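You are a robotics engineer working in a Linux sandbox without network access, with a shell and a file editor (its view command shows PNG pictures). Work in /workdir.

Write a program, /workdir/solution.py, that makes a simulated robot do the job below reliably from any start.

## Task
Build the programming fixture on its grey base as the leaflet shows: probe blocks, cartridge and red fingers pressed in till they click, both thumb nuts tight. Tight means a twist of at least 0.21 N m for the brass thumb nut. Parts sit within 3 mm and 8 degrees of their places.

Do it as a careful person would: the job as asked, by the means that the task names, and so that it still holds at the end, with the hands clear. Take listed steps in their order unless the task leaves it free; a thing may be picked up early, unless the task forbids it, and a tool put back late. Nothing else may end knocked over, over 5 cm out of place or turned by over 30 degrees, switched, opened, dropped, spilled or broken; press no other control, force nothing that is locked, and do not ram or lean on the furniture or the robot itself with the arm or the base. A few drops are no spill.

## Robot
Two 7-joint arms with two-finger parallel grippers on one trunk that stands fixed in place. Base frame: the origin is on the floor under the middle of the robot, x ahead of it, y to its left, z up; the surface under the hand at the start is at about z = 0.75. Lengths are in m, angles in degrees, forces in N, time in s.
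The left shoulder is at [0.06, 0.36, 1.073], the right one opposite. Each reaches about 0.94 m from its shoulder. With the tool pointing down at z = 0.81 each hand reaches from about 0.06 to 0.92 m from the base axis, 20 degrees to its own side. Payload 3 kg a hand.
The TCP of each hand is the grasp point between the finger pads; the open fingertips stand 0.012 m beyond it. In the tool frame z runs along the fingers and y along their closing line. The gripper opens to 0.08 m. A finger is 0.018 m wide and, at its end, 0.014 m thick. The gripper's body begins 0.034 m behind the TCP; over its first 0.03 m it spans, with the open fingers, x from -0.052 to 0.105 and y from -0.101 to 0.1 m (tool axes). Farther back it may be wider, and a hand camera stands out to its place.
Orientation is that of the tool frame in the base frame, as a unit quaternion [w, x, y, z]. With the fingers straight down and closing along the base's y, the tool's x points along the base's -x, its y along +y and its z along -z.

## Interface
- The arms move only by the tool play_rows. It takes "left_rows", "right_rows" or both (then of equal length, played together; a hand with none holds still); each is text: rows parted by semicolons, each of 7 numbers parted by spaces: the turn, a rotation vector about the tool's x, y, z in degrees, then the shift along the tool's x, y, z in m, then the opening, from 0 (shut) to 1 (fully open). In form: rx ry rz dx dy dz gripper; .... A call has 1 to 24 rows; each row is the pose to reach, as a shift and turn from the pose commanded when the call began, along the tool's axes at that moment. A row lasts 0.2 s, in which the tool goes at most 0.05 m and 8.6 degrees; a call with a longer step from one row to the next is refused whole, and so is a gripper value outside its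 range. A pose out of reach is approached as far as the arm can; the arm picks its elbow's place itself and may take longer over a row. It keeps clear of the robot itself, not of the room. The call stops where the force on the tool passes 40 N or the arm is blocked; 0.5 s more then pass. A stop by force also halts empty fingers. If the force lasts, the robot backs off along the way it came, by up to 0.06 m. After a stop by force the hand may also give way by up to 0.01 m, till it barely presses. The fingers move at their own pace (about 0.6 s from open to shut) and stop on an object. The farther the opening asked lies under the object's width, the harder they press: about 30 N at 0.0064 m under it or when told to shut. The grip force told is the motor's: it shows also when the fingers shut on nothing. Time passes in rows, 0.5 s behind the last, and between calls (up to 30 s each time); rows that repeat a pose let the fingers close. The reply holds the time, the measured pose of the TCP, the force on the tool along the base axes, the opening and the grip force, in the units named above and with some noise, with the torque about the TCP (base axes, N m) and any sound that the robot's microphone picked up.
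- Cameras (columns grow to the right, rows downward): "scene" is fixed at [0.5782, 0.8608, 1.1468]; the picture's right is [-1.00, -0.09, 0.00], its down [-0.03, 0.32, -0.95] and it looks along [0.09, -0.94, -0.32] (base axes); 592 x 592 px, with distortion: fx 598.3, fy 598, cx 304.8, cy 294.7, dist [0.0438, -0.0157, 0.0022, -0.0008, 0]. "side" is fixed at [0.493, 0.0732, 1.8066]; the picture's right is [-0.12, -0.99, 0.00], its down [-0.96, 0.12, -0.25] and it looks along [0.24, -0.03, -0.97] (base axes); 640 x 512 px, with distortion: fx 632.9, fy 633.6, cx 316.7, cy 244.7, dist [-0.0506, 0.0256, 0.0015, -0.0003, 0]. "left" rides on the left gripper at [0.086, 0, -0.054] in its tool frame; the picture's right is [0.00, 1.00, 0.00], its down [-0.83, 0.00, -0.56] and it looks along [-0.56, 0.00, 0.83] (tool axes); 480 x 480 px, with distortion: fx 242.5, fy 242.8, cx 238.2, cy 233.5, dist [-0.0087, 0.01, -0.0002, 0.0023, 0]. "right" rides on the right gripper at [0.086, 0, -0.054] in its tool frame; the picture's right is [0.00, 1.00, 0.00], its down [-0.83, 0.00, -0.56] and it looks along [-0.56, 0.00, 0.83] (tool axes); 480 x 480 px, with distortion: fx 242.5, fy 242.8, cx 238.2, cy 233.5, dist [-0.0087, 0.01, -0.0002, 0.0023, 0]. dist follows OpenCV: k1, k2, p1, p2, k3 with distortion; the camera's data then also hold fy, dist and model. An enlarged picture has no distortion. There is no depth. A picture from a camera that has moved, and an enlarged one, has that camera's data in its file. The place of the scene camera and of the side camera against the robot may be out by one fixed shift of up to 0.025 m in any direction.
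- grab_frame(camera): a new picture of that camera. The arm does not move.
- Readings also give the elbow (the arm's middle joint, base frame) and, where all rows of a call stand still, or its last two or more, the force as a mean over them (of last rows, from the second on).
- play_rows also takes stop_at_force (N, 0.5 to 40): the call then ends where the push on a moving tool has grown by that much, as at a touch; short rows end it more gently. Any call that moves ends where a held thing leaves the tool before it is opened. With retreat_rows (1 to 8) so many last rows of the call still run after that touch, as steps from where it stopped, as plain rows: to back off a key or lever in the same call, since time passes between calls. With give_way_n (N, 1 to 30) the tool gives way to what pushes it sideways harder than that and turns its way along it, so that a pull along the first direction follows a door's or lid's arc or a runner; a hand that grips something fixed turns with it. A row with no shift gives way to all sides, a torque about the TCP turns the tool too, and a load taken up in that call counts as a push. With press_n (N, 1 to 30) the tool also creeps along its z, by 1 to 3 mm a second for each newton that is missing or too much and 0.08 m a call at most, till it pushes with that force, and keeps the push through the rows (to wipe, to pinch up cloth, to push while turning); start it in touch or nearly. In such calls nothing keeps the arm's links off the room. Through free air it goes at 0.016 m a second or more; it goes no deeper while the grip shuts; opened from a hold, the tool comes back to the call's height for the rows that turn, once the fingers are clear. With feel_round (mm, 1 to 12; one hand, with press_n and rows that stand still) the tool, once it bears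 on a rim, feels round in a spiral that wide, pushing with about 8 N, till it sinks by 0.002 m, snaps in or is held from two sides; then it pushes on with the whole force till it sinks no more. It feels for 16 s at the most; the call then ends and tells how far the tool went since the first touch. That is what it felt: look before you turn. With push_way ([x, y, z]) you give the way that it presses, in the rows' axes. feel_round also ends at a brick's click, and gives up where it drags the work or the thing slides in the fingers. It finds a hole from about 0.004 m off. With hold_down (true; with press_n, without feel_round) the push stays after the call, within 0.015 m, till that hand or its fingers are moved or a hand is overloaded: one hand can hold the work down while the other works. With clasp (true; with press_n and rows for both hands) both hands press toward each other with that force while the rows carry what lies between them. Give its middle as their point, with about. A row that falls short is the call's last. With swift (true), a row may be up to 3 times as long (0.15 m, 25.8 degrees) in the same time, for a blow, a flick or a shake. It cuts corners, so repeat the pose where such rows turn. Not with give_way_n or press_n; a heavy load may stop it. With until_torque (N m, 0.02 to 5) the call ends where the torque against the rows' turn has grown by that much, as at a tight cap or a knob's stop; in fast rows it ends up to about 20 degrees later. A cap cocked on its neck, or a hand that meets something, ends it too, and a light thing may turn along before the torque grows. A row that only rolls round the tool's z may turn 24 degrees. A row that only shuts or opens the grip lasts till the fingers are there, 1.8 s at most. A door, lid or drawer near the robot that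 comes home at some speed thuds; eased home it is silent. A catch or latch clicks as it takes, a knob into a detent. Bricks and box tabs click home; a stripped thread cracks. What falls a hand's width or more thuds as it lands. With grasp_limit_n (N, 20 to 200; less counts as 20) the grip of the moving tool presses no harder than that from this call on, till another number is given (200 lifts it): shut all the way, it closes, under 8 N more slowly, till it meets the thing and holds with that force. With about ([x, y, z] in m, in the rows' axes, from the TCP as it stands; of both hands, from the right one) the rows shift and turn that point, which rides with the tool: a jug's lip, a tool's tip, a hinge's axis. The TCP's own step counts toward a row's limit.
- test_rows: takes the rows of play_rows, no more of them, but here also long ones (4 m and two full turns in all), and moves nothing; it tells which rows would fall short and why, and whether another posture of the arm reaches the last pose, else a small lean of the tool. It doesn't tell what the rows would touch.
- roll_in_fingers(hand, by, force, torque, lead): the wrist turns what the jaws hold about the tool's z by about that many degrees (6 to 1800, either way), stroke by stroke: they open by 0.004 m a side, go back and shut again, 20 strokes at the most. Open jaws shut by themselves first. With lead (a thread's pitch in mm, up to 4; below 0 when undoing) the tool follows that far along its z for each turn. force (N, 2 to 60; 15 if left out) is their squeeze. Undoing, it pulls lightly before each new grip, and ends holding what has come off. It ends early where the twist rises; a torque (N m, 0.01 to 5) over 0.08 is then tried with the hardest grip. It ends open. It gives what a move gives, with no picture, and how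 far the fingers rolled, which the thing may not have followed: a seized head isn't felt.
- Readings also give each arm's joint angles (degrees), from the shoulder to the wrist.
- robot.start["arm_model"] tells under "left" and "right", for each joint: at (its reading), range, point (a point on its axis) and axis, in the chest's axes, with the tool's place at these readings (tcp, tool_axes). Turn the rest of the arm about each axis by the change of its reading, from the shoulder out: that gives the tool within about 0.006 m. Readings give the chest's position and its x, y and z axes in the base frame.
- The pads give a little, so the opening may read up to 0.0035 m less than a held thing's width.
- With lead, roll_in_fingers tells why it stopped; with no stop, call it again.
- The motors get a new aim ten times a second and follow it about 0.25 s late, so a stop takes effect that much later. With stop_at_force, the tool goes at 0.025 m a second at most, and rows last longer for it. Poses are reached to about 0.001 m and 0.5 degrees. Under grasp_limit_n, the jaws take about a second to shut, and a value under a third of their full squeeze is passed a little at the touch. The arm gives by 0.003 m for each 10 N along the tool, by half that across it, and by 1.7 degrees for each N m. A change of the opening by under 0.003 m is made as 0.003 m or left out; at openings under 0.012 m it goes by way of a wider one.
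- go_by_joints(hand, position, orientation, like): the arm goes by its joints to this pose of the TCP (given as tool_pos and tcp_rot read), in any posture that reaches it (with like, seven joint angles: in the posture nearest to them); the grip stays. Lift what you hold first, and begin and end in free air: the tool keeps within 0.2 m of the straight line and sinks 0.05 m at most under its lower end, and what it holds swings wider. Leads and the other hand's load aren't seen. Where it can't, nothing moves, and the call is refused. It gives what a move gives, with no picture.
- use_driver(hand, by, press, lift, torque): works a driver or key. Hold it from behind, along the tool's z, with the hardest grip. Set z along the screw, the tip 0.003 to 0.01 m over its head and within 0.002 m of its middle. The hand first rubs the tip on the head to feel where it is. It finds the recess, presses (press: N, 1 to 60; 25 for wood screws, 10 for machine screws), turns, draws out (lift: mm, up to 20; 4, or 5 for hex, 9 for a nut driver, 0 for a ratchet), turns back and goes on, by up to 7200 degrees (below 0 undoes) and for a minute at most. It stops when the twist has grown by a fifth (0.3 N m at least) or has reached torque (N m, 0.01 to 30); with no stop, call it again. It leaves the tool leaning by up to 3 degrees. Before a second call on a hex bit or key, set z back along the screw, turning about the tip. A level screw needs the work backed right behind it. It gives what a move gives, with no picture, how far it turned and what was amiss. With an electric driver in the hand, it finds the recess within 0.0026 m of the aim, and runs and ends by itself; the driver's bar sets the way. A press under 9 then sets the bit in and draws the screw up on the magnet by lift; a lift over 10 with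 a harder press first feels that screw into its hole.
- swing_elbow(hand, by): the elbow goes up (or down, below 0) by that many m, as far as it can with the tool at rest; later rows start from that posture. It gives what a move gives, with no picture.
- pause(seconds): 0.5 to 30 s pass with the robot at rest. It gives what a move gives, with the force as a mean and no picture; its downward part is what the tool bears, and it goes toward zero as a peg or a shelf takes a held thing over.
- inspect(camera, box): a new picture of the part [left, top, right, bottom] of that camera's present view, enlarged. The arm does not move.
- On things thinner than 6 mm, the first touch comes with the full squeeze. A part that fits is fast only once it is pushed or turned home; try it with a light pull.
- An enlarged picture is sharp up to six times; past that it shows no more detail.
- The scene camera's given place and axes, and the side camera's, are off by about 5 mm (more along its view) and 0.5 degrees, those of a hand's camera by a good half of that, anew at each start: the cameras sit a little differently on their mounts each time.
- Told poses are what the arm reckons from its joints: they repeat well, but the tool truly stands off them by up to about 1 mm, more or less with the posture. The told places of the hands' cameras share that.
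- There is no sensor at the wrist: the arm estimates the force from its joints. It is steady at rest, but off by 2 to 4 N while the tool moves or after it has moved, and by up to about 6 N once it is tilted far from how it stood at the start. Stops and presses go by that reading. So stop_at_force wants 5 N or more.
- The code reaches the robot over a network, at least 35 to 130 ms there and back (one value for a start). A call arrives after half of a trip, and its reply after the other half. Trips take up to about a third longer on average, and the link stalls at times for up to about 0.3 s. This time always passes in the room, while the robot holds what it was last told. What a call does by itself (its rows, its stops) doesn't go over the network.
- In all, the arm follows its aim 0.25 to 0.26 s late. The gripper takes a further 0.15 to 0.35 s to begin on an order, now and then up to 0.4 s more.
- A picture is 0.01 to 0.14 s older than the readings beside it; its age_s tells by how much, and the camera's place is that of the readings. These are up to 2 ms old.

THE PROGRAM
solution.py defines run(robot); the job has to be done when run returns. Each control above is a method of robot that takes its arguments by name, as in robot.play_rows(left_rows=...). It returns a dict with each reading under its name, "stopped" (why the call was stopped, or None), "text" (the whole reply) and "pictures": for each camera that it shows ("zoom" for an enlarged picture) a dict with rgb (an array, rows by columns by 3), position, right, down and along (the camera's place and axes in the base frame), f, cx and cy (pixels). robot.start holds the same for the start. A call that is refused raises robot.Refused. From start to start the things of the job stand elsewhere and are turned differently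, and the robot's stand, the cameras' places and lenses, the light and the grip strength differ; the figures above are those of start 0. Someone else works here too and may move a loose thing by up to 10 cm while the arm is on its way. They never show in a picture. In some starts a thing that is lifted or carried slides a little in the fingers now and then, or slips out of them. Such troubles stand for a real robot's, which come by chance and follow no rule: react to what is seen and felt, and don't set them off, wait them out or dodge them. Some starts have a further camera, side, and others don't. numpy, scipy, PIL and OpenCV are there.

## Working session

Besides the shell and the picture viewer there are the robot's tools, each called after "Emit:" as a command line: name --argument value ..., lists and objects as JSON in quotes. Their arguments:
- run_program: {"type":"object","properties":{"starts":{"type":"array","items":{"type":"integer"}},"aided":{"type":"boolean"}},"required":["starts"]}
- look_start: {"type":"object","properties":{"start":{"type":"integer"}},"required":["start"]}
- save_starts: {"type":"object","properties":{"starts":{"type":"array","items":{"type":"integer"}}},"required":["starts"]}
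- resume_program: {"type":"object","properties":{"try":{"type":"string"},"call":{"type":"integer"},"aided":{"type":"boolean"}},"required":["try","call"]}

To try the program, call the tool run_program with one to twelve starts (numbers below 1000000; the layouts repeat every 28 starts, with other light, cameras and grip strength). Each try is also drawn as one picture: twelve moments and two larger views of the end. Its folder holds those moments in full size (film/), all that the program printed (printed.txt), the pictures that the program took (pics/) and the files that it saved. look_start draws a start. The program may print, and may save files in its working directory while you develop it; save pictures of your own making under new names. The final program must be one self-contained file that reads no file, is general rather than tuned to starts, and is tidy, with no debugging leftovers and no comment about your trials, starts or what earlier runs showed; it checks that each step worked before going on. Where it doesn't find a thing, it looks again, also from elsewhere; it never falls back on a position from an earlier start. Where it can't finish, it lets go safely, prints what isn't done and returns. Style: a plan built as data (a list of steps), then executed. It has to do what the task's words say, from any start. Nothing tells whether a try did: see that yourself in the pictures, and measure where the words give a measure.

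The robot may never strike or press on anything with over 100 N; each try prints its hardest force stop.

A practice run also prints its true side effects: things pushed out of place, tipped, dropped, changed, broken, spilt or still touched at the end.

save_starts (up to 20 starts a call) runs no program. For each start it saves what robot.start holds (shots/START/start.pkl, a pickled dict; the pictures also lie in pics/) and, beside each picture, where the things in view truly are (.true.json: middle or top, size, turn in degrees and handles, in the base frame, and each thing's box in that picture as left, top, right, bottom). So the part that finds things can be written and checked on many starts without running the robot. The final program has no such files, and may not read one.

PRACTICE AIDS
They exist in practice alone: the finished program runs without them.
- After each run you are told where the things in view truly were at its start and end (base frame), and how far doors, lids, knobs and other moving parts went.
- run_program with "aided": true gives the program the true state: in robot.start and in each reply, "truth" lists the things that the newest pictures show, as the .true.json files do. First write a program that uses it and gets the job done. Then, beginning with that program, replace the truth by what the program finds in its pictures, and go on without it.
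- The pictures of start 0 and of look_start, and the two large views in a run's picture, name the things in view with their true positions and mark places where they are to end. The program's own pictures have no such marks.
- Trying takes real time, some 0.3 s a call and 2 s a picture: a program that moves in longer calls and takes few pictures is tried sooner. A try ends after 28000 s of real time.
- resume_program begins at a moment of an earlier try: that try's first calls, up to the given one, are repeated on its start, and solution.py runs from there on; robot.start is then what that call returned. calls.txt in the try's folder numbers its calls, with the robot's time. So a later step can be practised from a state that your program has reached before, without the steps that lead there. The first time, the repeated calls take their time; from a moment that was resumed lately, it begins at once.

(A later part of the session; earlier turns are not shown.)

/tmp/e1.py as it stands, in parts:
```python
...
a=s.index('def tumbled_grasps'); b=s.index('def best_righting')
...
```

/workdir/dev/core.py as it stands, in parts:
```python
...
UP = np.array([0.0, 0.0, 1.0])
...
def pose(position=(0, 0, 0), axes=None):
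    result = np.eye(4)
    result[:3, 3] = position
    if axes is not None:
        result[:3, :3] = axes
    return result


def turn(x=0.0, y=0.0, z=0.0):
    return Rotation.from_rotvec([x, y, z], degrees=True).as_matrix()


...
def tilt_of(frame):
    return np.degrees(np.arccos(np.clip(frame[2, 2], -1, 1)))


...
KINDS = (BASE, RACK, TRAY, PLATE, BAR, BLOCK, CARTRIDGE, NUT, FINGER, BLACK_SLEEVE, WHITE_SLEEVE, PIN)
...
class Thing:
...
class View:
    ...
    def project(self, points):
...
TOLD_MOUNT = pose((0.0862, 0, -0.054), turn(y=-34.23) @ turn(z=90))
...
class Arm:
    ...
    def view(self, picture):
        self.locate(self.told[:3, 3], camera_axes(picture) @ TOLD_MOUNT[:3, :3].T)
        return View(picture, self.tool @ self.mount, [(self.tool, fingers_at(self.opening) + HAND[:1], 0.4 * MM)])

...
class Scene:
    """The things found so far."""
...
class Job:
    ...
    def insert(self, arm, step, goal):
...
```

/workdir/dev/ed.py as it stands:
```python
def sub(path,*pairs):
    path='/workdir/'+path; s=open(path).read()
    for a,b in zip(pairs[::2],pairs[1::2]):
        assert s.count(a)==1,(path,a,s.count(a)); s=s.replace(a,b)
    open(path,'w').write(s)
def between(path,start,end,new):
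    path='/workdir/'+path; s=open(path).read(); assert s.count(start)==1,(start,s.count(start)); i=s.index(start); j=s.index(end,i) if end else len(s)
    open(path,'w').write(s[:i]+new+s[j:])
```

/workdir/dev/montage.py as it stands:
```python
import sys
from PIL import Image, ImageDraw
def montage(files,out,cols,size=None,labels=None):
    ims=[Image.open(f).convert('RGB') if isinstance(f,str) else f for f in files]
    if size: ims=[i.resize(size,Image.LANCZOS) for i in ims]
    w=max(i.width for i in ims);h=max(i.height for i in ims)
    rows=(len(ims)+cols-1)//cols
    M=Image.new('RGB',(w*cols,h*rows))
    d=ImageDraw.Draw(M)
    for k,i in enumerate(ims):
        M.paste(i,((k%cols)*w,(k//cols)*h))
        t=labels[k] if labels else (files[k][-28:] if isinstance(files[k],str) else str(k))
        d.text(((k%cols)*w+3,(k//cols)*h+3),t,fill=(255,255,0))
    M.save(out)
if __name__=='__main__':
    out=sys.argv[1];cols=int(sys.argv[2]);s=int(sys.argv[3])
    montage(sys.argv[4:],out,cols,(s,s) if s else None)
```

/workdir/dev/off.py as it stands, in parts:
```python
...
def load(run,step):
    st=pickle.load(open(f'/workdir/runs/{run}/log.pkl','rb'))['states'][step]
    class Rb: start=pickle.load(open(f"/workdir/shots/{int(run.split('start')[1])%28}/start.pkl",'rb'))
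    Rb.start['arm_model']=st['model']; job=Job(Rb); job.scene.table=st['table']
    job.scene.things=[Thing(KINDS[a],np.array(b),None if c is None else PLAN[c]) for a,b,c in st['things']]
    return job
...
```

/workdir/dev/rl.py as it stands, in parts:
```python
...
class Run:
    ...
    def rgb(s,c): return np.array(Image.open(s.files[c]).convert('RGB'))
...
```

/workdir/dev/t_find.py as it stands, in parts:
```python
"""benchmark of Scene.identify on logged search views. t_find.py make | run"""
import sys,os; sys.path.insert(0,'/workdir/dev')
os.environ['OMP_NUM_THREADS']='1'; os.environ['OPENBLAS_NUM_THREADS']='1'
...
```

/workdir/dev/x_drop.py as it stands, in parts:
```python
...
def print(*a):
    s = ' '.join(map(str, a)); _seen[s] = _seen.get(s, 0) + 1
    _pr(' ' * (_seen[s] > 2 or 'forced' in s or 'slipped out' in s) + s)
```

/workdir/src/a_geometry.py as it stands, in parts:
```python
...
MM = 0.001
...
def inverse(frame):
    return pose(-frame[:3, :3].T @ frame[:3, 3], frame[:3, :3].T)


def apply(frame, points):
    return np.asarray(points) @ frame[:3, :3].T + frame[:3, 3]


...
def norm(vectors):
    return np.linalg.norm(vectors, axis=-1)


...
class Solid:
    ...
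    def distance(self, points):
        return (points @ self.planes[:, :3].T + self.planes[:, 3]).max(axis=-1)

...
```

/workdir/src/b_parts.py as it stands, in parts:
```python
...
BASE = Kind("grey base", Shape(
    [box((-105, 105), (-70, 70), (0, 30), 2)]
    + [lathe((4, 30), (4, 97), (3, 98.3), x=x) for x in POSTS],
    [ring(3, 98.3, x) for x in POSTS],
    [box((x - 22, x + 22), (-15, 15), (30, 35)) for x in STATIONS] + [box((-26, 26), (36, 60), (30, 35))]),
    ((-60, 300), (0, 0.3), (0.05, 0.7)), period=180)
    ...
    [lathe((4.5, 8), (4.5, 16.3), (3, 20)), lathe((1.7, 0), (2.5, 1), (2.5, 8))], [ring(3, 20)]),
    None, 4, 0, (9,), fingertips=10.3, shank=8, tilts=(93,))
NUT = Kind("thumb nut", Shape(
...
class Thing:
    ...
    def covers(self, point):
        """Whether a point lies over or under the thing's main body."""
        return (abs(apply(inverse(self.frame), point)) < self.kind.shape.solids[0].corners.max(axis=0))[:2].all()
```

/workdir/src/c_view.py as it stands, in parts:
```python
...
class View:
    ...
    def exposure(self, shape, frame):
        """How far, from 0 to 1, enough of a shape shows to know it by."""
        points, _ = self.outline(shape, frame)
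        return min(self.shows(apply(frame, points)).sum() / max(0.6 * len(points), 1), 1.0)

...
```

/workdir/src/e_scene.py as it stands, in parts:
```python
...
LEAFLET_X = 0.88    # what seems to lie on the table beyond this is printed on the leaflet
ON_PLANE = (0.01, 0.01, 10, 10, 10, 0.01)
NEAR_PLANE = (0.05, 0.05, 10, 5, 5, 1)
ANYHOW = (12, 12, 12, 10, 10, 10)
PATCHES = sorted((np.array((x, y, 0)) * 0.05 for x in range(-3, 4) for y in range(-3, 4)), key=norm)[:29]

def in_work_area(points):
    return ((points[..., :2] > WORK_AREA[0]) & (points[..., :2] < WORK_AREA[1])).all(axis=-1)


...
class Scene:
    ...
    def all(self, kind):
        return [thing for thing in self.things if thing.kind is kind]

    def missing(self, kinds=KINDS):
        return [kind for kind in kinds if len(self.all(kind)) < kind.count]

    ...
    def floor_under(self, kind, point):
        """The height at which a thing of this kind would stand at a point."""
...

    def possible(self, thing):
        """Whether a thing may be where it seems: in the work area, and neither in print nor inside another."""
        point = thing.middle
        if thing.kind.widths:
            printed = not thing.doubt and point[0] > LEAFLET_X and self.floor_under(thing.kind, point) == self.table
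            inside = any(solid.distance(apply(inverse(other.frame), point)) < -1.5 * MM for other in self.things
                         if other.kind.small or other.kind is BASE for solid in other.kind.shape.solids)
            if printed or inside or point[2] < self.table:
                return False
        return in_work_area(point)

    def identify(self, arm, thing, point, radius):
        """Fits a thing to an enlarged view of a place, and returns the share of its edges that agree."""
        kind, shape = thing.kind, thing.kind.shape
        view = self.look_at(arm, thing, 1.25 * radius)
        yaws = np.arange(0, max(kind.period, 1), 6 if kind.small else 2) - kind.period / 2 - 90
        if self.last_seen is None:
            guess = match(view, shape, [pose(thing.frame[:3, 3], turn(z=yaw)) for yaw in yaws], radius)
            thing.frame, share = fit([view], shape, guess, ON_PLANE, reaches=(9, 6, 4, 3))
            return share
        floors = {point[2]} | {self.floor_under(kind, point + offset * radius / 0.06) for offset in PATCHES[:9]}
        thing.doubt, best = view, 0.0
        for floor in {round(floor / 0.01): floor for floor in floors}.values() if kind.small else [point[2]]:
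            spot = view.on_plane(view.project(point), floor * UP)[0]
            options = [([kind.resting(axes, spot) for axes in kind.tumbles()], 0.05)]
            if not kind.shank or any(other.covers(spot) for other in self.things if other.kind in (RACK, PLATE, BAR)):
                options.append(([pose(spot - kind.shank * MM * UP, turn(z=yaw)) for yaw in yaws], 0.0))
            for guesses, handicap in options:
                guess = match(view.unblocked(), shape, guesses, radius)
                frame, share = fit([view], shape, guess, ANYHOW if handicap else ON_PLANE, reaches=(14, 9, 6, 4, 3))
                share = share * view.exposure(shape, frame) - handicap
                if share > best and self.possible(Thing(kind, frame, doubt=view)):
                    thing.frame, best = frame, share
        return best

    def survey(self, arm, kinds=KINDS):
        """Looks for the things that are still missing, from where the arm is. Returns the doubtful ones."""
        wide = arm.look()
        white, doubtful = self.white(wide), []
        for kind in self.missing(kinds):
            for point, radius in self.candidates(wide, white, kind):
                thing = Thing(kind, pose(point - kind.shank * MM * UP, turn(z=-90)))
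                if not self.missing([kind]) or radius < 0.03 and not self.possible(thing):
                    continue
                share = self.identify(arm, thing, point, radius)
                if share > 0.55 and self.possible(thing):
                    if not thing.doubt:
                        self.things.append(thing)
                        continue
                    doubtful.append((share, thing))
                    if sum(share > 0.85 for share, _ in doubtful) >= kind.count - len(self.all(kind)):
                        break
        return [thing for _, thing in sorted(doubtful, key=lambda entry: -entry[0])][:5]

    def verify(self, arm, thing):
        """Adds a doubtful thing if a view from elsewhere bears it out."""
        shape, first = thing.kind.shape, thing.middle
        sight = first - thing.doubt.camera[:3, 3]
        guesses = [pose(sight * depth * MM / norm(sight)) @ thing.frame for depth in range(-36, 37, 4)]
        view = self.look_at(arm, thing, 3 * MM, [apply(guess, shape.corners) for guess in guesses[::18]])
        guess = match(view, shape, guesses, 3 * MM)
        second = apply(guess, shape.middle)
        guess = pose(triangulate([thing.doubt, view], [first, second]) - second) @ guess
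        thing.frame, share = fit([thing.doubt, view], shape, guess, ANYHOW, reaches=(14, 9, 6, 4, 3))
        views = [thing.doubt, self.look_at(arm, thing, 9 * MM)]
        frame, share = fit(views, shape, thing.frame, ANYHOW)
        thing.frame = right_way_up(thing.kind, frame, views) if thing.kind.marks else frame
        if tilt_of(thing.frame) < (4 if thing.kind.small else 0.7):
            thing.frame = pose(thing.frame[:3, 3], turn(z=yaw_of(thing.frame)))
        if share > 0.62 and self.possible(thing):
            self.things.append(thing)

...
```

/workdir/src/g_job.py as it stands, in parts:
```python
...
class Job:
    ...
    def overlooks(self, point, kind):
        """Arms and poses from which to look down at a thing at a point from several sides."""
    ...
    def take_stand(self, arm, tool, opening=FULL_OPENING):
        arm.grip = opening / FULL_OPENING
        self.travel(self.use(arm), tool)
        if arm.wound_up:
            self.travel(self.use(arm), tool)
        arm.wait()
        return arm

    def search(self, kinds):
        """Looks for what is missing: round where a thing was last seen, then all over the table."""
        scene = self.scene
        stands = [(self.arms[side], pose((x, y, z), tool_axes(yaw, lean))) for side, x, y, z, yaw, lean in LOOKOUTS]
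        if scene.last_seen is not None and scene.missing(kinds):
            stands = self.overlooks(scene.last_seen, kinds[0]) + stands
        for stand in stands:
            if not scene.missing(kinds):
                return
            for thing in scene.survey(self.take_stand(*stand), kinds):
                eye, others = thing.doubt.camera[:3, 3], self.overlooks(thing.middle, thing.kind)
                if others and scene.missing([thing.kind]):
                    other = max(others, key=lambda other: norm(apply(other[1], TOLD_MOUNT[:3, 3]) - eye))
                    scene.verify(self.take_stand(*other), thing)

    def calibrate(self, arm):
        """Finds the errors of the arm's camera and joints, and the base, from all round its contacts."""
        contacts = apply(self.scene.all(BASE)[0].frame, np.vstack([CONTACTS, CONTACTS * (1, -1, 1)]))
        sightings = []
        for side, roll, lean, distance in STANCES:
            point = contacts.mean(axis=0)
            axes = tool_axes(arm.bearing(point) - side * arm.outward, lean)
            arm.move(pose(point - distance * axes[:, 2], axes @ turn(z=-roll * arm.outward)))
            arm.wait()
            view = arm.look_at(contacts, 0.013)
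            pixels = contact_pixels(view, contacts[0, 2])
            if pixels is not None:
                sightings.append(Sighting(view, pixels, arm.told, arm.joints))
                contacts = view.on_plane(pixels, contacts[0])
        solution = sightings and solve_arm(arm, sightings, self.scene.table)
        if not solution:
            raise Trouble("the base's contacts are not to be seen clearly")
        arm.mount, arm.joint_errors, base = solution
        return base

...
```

```bash
cd /workdir; cat > /tmp/e.py <<'EOF'
import sys; sys.path.insert(0,'/workdir/dev')
from ed import *
between('src/e_scene.py','    def possible(self, thing):','    def identify(','''    def possible(self, thing):
        """Whether a thing may be where it seems: in the work area, and neither in print nor inside another."""
        point = thing.middle
        if thing.kind.widths:
            printed = point[0] > LEAFLET_X and self.floor_under(thing.kind, point) == self.table
            inside = any(other.holds(point) for other in self.things if other.kind.small or other.kind is BASE)
            if inside or point[2] < self.table or printed and self.last_seen is None:
                return False
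        return in_work_area(point)

''')
sub('src/b_parts.py','''.max(axis=0))[:2].all()
''','''.max(axis=0))[:2].all()

    def holds(self, point):
        """Whether a point lies well inside the thing."""
        depth = -self.kind.shape.solids[0].distance(apply(inverse(self.frame), point))
        return depth > 1.5 * MM or norm(point - self.middle) < 6 * MM
''','tilts=(93,))','tilts=(93, 180))')
sub('src/e_scene.py','if share > 0.55 and self.possible(thing):','if share > (0.45 if thing.doubt else 0.55) and self.possible(thing):',
'''        if share > 0.62 and self.possible(thing):''','''        if share * min(view.exposure(shape, frame) for view in views) > 0.58 and self.possible(thing):''')
EOF
python3 /tmp/e.py; python3 dev/build.py; time python3 dev/t_find.py run
```

```text
0.5 found 284 of 406 false 34 of 622
0.6 found 251 of 406 false 15 of 622
0.7 found 217 of 406 false 9 of 622
0.8 found 168 of 406 false 7 of 622
objects 160 missed [('40_28', 'locat', (80, -9, 76), 1, 0.46), ('40_34', 'locat', (75, 12, 80), 3, 0.22), ('43_40', 'locat', (78, 6, 80), 5, 0.46), ('43_40', 'locat', (73, 5, 78), 5, 0.0), ('43_40', 'locat', (80, -8, 76), 3, 0.16), ('43_40', 'locat', (56, -18, 76), 2, 0.48), ('43_40', 'locat', (56, -18, 75), 2, 0.0), ('43_42', 'locat', (77, 0, 81), 3, 0.0), ('43_42', 'locat', (77, 10, 80), 1, 0.0), ('43_42', 'locat', (78, -33, 76), 1, 0.0), ('43_43', 'locat', (78, -9, 76), 5, 0.42), ('43_43', 'locat', (78, -11, 76), 2, 0.51), ('43_45', 'locat', (79, 6, 81), 5, 0.5), ('43_45', 'locat', (68, 11, 76), 3, 0.0), ('44_50', 'locat', (91, -9, 76), 1, 0.53), ('44_50', 'locat', (57, -20, 75), 1, 0.54), ('44_50', 'locat', (96, -4, 76), 5, 0.52), ('44_50', 'red f', (72, 2, 79), 1, 0.47), ('44_50', 'red f', (60, -16, 76), 1, 0.39), ('44_54', 'locat', (66, 10, 76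), 2, 0.0), ('44_54', 'locat', (57, -16, 75), 1, 0.52), ('44_57', 'locat', (80, -1, 78), 5, 0.26)]
real	2m52.534s
user	5m36.912s
sys	0m1.942s
```

```bash
cd /workdir; cat > dev/v_find2.py <<'EOF'
import sys; sys.path.insert(0,'/workdir/dev')
from rl import *
from core import *
from montage import montage
cases=pickle.load(open('dev/find.pkl','rb')); res=pickle.load(open('dev/find_res.pkl','rb'))
want={('43_45',(68,11)),('44_54',(66,10)),('43_40',(73,5)),('43_42',(77,0)),('43_40',(80,-8)),('43_40',(56,-18)),('43_43',(78,-9)),('44_50',(72,2)),('44_50',(60,-16)),('43_42',(78,-33)),('40_34',(75,12)),('43_45',(79,6))}
ims=[];lab=[];RR={};seen=set()
for i,(c,(q,m)) in enumerate(zip(cases,res)):
    if not c[6]: continue
    p=min(c[5],key=lambda p:norm(p-c[3])); key=(c[0][1:3]+'_'+c[0][-2:],tuple(int(round(v*100)) for v in p[:2]))
    if key not in want or key in seen: continue
    seen.add(key)
    R=RR.get(c[0]) or Run(c[0]); RR={c[0]:R}; v=R.view(c[1]); im=R.rgb(c[1]).copy()
    cv2.circle(im,tuple(v.project(m).astype(int).tolist()),9,(255,0,255),3)
    for p in c[5]: cv2.circle(im,tuple(v.project(np.array(p)).astype(int).tolist()),70,(0,255,0),2)
    ims.append(Image.fromarray(im)); lab.append(f"{i} {key} {q:.2f}")
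montage(ims,'/workdir/dev/m.png',6,(250,250),lab)
EOF
python3 dev/v_find2.py
```

```text
(no output)
```

View /workdir/dev/m.png

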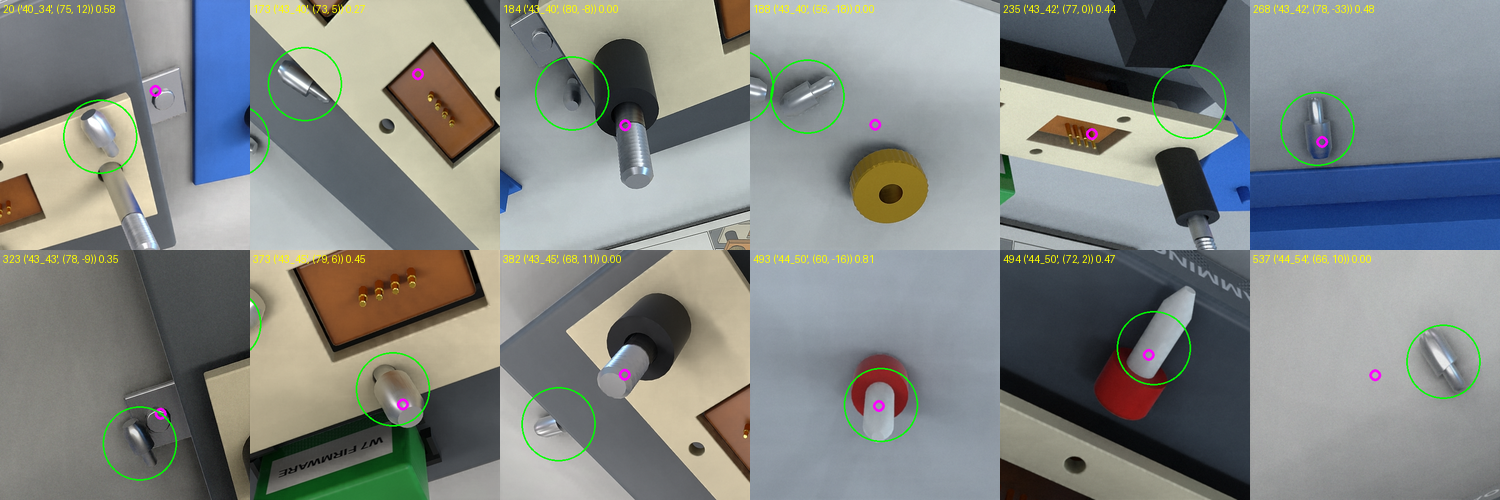

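```bash
cd /workdir; cat > /tmp/t.py <<'EOF'
import sys; sys.path.insert(0,'/workdir/dev')
from rl import *
import core; from core import *
K={k.name:k for k in KINDS}
cases=pickle.load(open('dev/find.pkl','rb'))
np.set_printoptions(precision=1,suppress=True)
for i in (188,537,493):
    r,c,name,pt,rad,lost,hit,old=cases[i]
    R=Run(r); k=K[name]; S=Scene(); S.things=[Thing(K[n],T) for n,T in R.views[c]['things']]; S.table=S.all(BASE)[0].frame[2,3]; S.last_seen=pt
    print(r,c,'lost',np.array(lost)*1e3,'known',[t.middle*1e3 for t in S.all(k)],'pt',pt*1e3)
    f0=core.fit
    def f(*a,**kw):
        o=f0(*a,**kw); print('  fit',apply(o[0],k.shape.middle)*1e3,round(tilt_of(o[0])),round(o[1],2), a[0][0].exposure(k.shape,o[0])); return o
    core.fit=f
    class A: load=None; look_at=staticmethod(lambda *a: R.view(c))
    t=Thing(k,pose(pt-k.shank*MM*UP,turn(z=-90))); q=S.identify(A,t,pt,rad); core.fit=f0
EOF
python3 /tmp/t.py
```

```text
043_start40 4214 lost [[ 565. -178.  755.]
 [ 569. -203.  755.]] known [array([ 678.4, -140.4,  740.1]), array([797.5, -76.9, 760.2]), array([671.9,  53.6, 754.5])] pt [ 569.5 -149.6  749.7]
  fit [ 564.6 -179.1  749.7] 91 0.45 1.0
044_start54 589 lost [[655. 103. 755.]] known [array([ 850. , -113.6,  782.4]), array([749.6,  16.6, 802.4]), array([ 829.2, -231.8,  782.4])] pt [649.1  78.1 750.4]
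  fit [654.6 104.8 748.9] 96 0.45 1.0
044_start50 2117 lost [[ 600. -160.  768.]] known [array([769.7,  70.9, 825.6])] pt [ 602.4 -161.5  750.1]
  fit [ 600.  -160.5  769.1] 179 0.86 1.0
```

```bash
cd /workdir; cp dev/find_res.pkl dev/find_res_a.pkl; cat > /tmp/e.py <<'EOF'
import sys; sys.path.insert(0,'/workdir/dev')
from ed import *
sub('src/e_scene.py','ANYHOW if handicap else ON_PLANE','LYING if handicap else ON_PLANE','ANYHOW = (12, 12, 12, 10, 10, 10)\n','LYING = (12, 12, 12, 10, 10, 0.1)\nANYHOW = (12, 12, 12, 10, 10, 10)\n')
EOF
python3 /tmp/e.py; python3 dev/build.py; time python3 dev/t_find.py run
```

```text
0.5 found 289 of 406 false 31 of 622
0.6 found 244 of 406 false 12 of 622
0.7 found 206 of 406 false 9 of 622
0.8 found 139 of 406 false 6 of 622
objects 160 missed [('40_28', 'locat', (80, -9, 76), 1, 0.44), ('40_34', 'locat', (75, 12, 80), 3, 0.32), ('43_40', 'locat', (78, 6, 80), 5, 0.51), ('43_40', 'locat', (73, 5, 78), 5, 0.0), ('43_40', 'locat', (80, -8, 76), 3, 0.16), ('43_40', 'locat', (56, -18, 76), 2, 0.48), ('43_40', 'locat', (56, -18, 75), 2, 0.47), ('43_42', 'locat', (77, 0, 81), 3, 0.0), ('43_42', 'locat', (77, 10, 80), 1, 0.0), ('43_43', 'locat', (78, -9, 76), 5, 0.49), ('43_43', 'locat', (78, -11, 76), 2, 0.51), ('43_45', 'locat', (79, 6, 81), 5, 0.5), ('44_50', 'locat', (91, -9, 76), 1, 0.53), ('44_50', 'red f', (72, 2, 79), 1, 0.46), ('44_50', 'red f', (60, -16, 76), 1, 0.43), ('44_54', 'locat', (66, 10, 76), 2, 0.5), ('44_54', 'locat', (57, -16, 75), 1, 0.45), ('44_57', 'locat', (80, -1, 78), 5, 0.26)]
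real	3m11.770s
user	6m15.555s
sys	0m2.247s
```

```bash
cd /workdir; cat > /tmp/e.py <<'EOF'
import sys; sys.path.insert(0,'/workdir/dev')
from ed import *
sub('src/e_scene.py','''"""Adds a doubtful thing if a view from elsewhere bears it out."""''','''"""Fits a doubtful thing to a second view from elsewhere, and returns how well the two bear it out."""''',
'''        if share * min(view.exposure(shape, frame) for view in views) > 0.58 and self.possible(thing):
            self.things.append(thing)
''','''        return share * min(view.exposure(shape, frame) for view in views)

    def admit(self, thing):
        if self.missing([thing.kind]) and self.possible(thing):
            self.things.append(thing)
''')
between('src/g_job.py','''        for stand in stands:
            if not scene.missing(kinds):''','    def calibrate','''        faint = []
        for stand in stands:
            for thing in scene.survey(self.take_stand(*stand), kinds) if scene.missing(kinds) else []:
                eye, others = thing.doubt.camera[:3, 3], self.overlooks(thing.middle, thing.kind)
                if others and scene.missing([thing.kind]) and scene.possible(thing):
                    other = max(others, key=lambda other: norm(apply(other[1], TOLD_MOUNT[:3, 3]) - eye))
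                    share = scene.verify(self.take_stand(*other), thing)
                    if share > 0.6:
                        scene.admit(thing)
                    elif share > 0.42:
                        faint.append((share, thing))
        for _, thing in sorted(faint, key=lambda entry: -entry[0]):
            scene.admit(thing)

''')
EOF
python3 /tmp/e.py; cat dev/debug.py dev/x_drop.py; python3 dev/build.py debug
```

```text
# ======== debug hooks (development only)
import pickle as _pk, time as _time, traceback as _tb, sys as _sys, io as _io
np.set_printoptions(precision=2, suppress=True, linewidth=170)
_LOG = []; _FITS = []; _S = dict(n=0, truth=None, clock=0, job=None); _STATES = {}
_print = print
def print(*a, **k):
    b = _io.StringIO(); _print(*a, file=b); _LOG.append(f"[{_S['n']}] " + b.getvalue().rstrip())
    if not b.getvalue().startswith(' '): _print(f"[{_S['n']}]", *a)
def _log(*a): print(' ', *a)
def _pp(T): return f"{T[:3,3]*1e3} r{rotvec(T[:3,:3])}"
class _Robot:
    def __init__(s, r): s.r = r; s.start = r.start; s.Refused = r.Refused
    def __getattr__(s, name):
        def call(**kw):
            _S['n'] += 1
            rep = getattr(s.r, name)(**kw)
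            if rep.get('truth'): _S['truth'] = rep['truth']
            if 'clock' in rep:
                _S['clock'] = rep['clock']
                side = kw.get('hand') or ('left' if 'left_rows' in kw else 'right' if 'right_rows' in kw else _S['job'].busy.side if _S['job'] and _S['job'].busy and ('heard' in rep['text']) else None)
                if side:
                    extra = [l for l in rep['text'].split('\n') if not l.startswith(('left_', 'right_', 'chest', 'clock')) and 'joints allow' not in l]
                    opts = {k: (np.round(v, 2).tolist() if isinstance(v, list) else v) for k, v in kw.items() if not k.endswith('_rows')}
                    _log('  call', name[:4], side[0], len(kw.get(side + '_rows', '').split(';')), opts or '', 't', rep['clock'], np.array(rep[side + '_tool_pos']) * 1e3, 'F', rep[side + '_force'], *(['Tz', rep[side + '_ft_torque'][2]] if 'until_torque' in kw else []), 'o', rep[side + '_opening'], rep[side + '_grasp_force'], 'j4', rep[side + '_joint angles'][3], 'j7', rep[side + '_joint angles'][6], 'STOP' if rep['stopped'] else '', [l[:110] for l in extra if 'as much as was asked' not in l] or '')
            return rep
        return call
_fit = fit
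def fit(views, shape, guess, freedom, prior=None, pivot=None, **kw):
    T, q = _fit(views, shape, guess, freedom, prior, pivot, **kw)
    name = next((k.name for k in KINDS if k.shape is shape), '?'); who = _sys._getframe(1).f_code.co_name
    ref = guess if prior is None else prior; ax = np.eye(3) if pivot is None else pivot[:3, :3]
    m = apply(T, shape.middle); tr = ''; lift = 0.004 * T[:3, 2] * (name == 'probe block')
    th = _S['truth']; th = th.get('things') if isinstance(th, dict) else th
    c = [t for t in th or [] if name in t['name'] or name == 'red finger' and 'red' in t['name']]
    if c:
        t = min(c, key=lambda t: norm(m - t['centre'])); tr = f"true-err {(m + lift - t['centre'])*1e3} tilt {t['tilt']}"
    _log(f' fit#{len(_FITS)}', who, name, len(views), f'q={q:.2f}', m * 1e3, f'yaw {yaw_of(T):.2f} tilt {tilt_of(T):.1f}', 'd', ax.T @ (m - apply(ref, shape.middle)) * 1e3, ax.T @ rotvec(T[:3, :3] @ ref[:3, :3].T), tr)
    v = views[-1]; p, n = v.edges(shape, T)
    _FITS.append(dict(call=v.call, calls=[w.call for w in views], who=who, name=name, q=q, T=T, guess=guess, prior=prior, pivot=None if pivot is None else pivot.copy(), freedom=freedom, px=v.project(apply(T, p)).astype(np.float32), truth=c))
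    return T, q
_VIEWS = {}
_view = Arm.view
def _v(self, picture):
    v = _view(self, picture); v.call = _S['n']
    _VIEWS[v.call] = dict(camera=v.camera, tool=self.tool.copy(), opening=self.opening, joints=self.joints, side=self.side, things=[(t.kind.name, t.frame) for t in _S['job'].scene.things], truth=_S['truth'])
    return v
Arm.view = _v
_solve = solve_arm
def solve_arm(a, s, t):
    r = _solve(a, s, t); _log('calib', len(s), r and (_pp(inverse(TOLD_MOUNT) @ r[0]), r[1], _pp(r[2]))); return r
def _wrap(name, after=None):
    f = getattr(Job, name)
    def g(self, *a, **k):
        _S['job'] = self
        if name == 'carry_out':
            _log('=== step', PLAN.index(a[0]), a[0].kind.name, 'clock', _S['clock'], 'real', round(_time.time() - _T0))
            _STATES[PLAN.index(a[0])] = dict(call=_S['n'], model=self.robot.start['arm_model'], table=self.scene.table, busy=self.busy.side, things=[(KINDS.index(t.kind), t.frame.tolist(), PLAN.index(t.step) if t.step else None) for t in self.scene.things], arms={s: (x.mount.tolist(), x.anchor.tolist(), x.joint_errors.tolist()) for s, x in self.arms.items()})
        r = f(self, *a, **k)
        if after: after(self, r)
        return r
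    setattr(Job, name, g)
def _routed(self, r):
    for t in r[1:2]:
        e = t.goal @ t.grasp
        _log('route', r[0].middle * 1e3, t.arm.side, f'tilt {tilt_of(r[0].frame):.0f} final {r[2]} goal {t.goal[:3,3]*1e3} {tilt_of(t.goal):.0f} cost {t.cost:.1f} width {t.width} lean {np.degrees(np.arcsin(-e[2,0])):.0f} yaw {yaw_of(r[0].frame@t.grasp):.0f} -> {yaw_of(e):.0f} slack {t.arm.slack(e)*1e3:.0f} at', t.grasp[:3, 3] * 1e3)
_wrap('route', _routed); _wrap('carry_out'); _wrap('prepare', lambda s, r: _log('missing', [k.name for k in s.scene.missing()]))
_T0 = _time.time(); _run = run
_RESUME = None
def run(robot):
    robot = _Robot(robot)
    if _RESUME:
        k, st = _RESUME; _S['n'] = st['call']
        robot.start = dict(robot.pause(seconds=0.5)); robot.start['arm_model'] = st['model']; robot.start['pictures'] = {s: robot.grab_frame(camera=s)['pictures'][s] for s in ('left', 'right')}
        def prep(self):
            _S['job'] = self; self.scene.table = st['table']; self.busy = self.arms[st['busy']]
            self.scene.things = [Thing(KINDS[a], np.array(b), None if c is None else PLAN[c]) for a, b, c in st['things']]
            for s, (c, b, e) in st['arms'].items(): a = self.arms[s]; a.mount = np.array(c); a.anchor = np.array(b); a.joint_errors = np.array(e); a.wait()
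        Job.prepare = prep; co = Job.carry_out
        un = Job.undone; Job.undone = lambda self: [s for s in un(self) if k[0] <= PLAN.index(s) <= k[1]]
    try: _run(robot)
    except Exception: print('CRASH', _tb.format_exc()[-900:])
    finally:
        _print('real', round(_time.time() - _T0))
        open('log.txt', 'w').write('\n'.join(_LOG) + '\n'); _pk.dump(dict(fits=_FITS, views=_VIEWS, states=_STATES), open('log.pkl', 'wb'))

_D = dict(rng=None, left=None, steps=None); _E2 = 0; _NDROP = 4
_play = Arm.play
def _p(self, rows, **o):
    if self.load and _D['left'] is not None and norm(rows[-1][:3, 3]) > 0.005:
        if _D['left'] < len(rows):
            k = _D['left']; _D['left'] = None; rows = (list(rows) + [rows[-1]] * 2)[:k + 2]; g = min((self.opening + 0.008) / 0.08, 1)
            text = ";".join(" ".join(f"{v:.5f}" for v in (*rotvec(r[:3, :3]), *r[:3, 3], g if i >= k else 0)) for i, r in enumerate(rows))
            self.read(self.robot.play_rows(**{f"{self.side}_rows": text}))
            rep = dict(self.set_opening(0)); print('DROP', self.load.kind.name, (self.tool[:3, 3] * 1e3).round()); rep['stopped'] = 'forced'
            return rep
        _D['left'] -= len(rows)
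    return _play(self, rows, **o)
Arm.play = _p
_co = Job.carry_out
def _c(self, step):
    if _D['rng'] is None:
        _D['rng'] = np.random.default_rng(int(self.scene.table * 1e9)); _D['steps'] = set(_D['rng'].choice(17, _NDROP, replace=False).tolist())
    i = PLAN.index(step); _D['left'] = int(_D['rng'].integers(1, 19)) if i in _D['steps'] else None; _D['steps'].discard(i)
    return _co(self, step)
Job.carry_out = _c
_enter = Job.enter
def _bad(arm):
    arm.look(); t = _S['truth']; t = t['things'] if isinstance(t, dict) else t
    return sum('pin' in x['name'] and x['tilt'] > 20 for x in t)
def _e(self, arm, step, goal):
    _enter(self, arm, step, goal)
    if not _E2 or PLAN.index(step) != 11 or sum(bool(p.step) for p in self.scene.all(PIN)) < 4: return
    _D['left'] = None; T = goal @ inverse(arm.held); how = -0.2
    for n in range(_E2):
        if _bad(arm): print('E2 landing', n, how); break
        arm.set_opening(arm.opening + SPARE); arm.move(raised(arm.tool, 0.02), 0.01)
        b = _bad(arm); arm.move(T, 0.005); arm.settle(T); arm.set_opening(0)
        if b: print('E2 release', n, how); break
        arm.move(raised(arm.tool, 0.012), 0.003); arm.settle(raised(T, 0.012))
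        if _bad(arm): print('E2 regrip', n); break
        how = (1.5, -0.2)[n % 2]
        arm.glide(raised(arm.tool, T[2, 3] + how * MM - arm.tool[2, 3]), 1.2 * MM, stop_at_force=7)
    else: print('E2 none')
Job.enter = _e
_pr = print; _seen = {}
def print(*a):
    s = ' '.join(map(str, a)); _seen[s] = _seen.get(s, 0) + 1
    _pr(' ' * (_seen[s] > 2 or 'forced' in s or 'slipped out' in s) + s)
```

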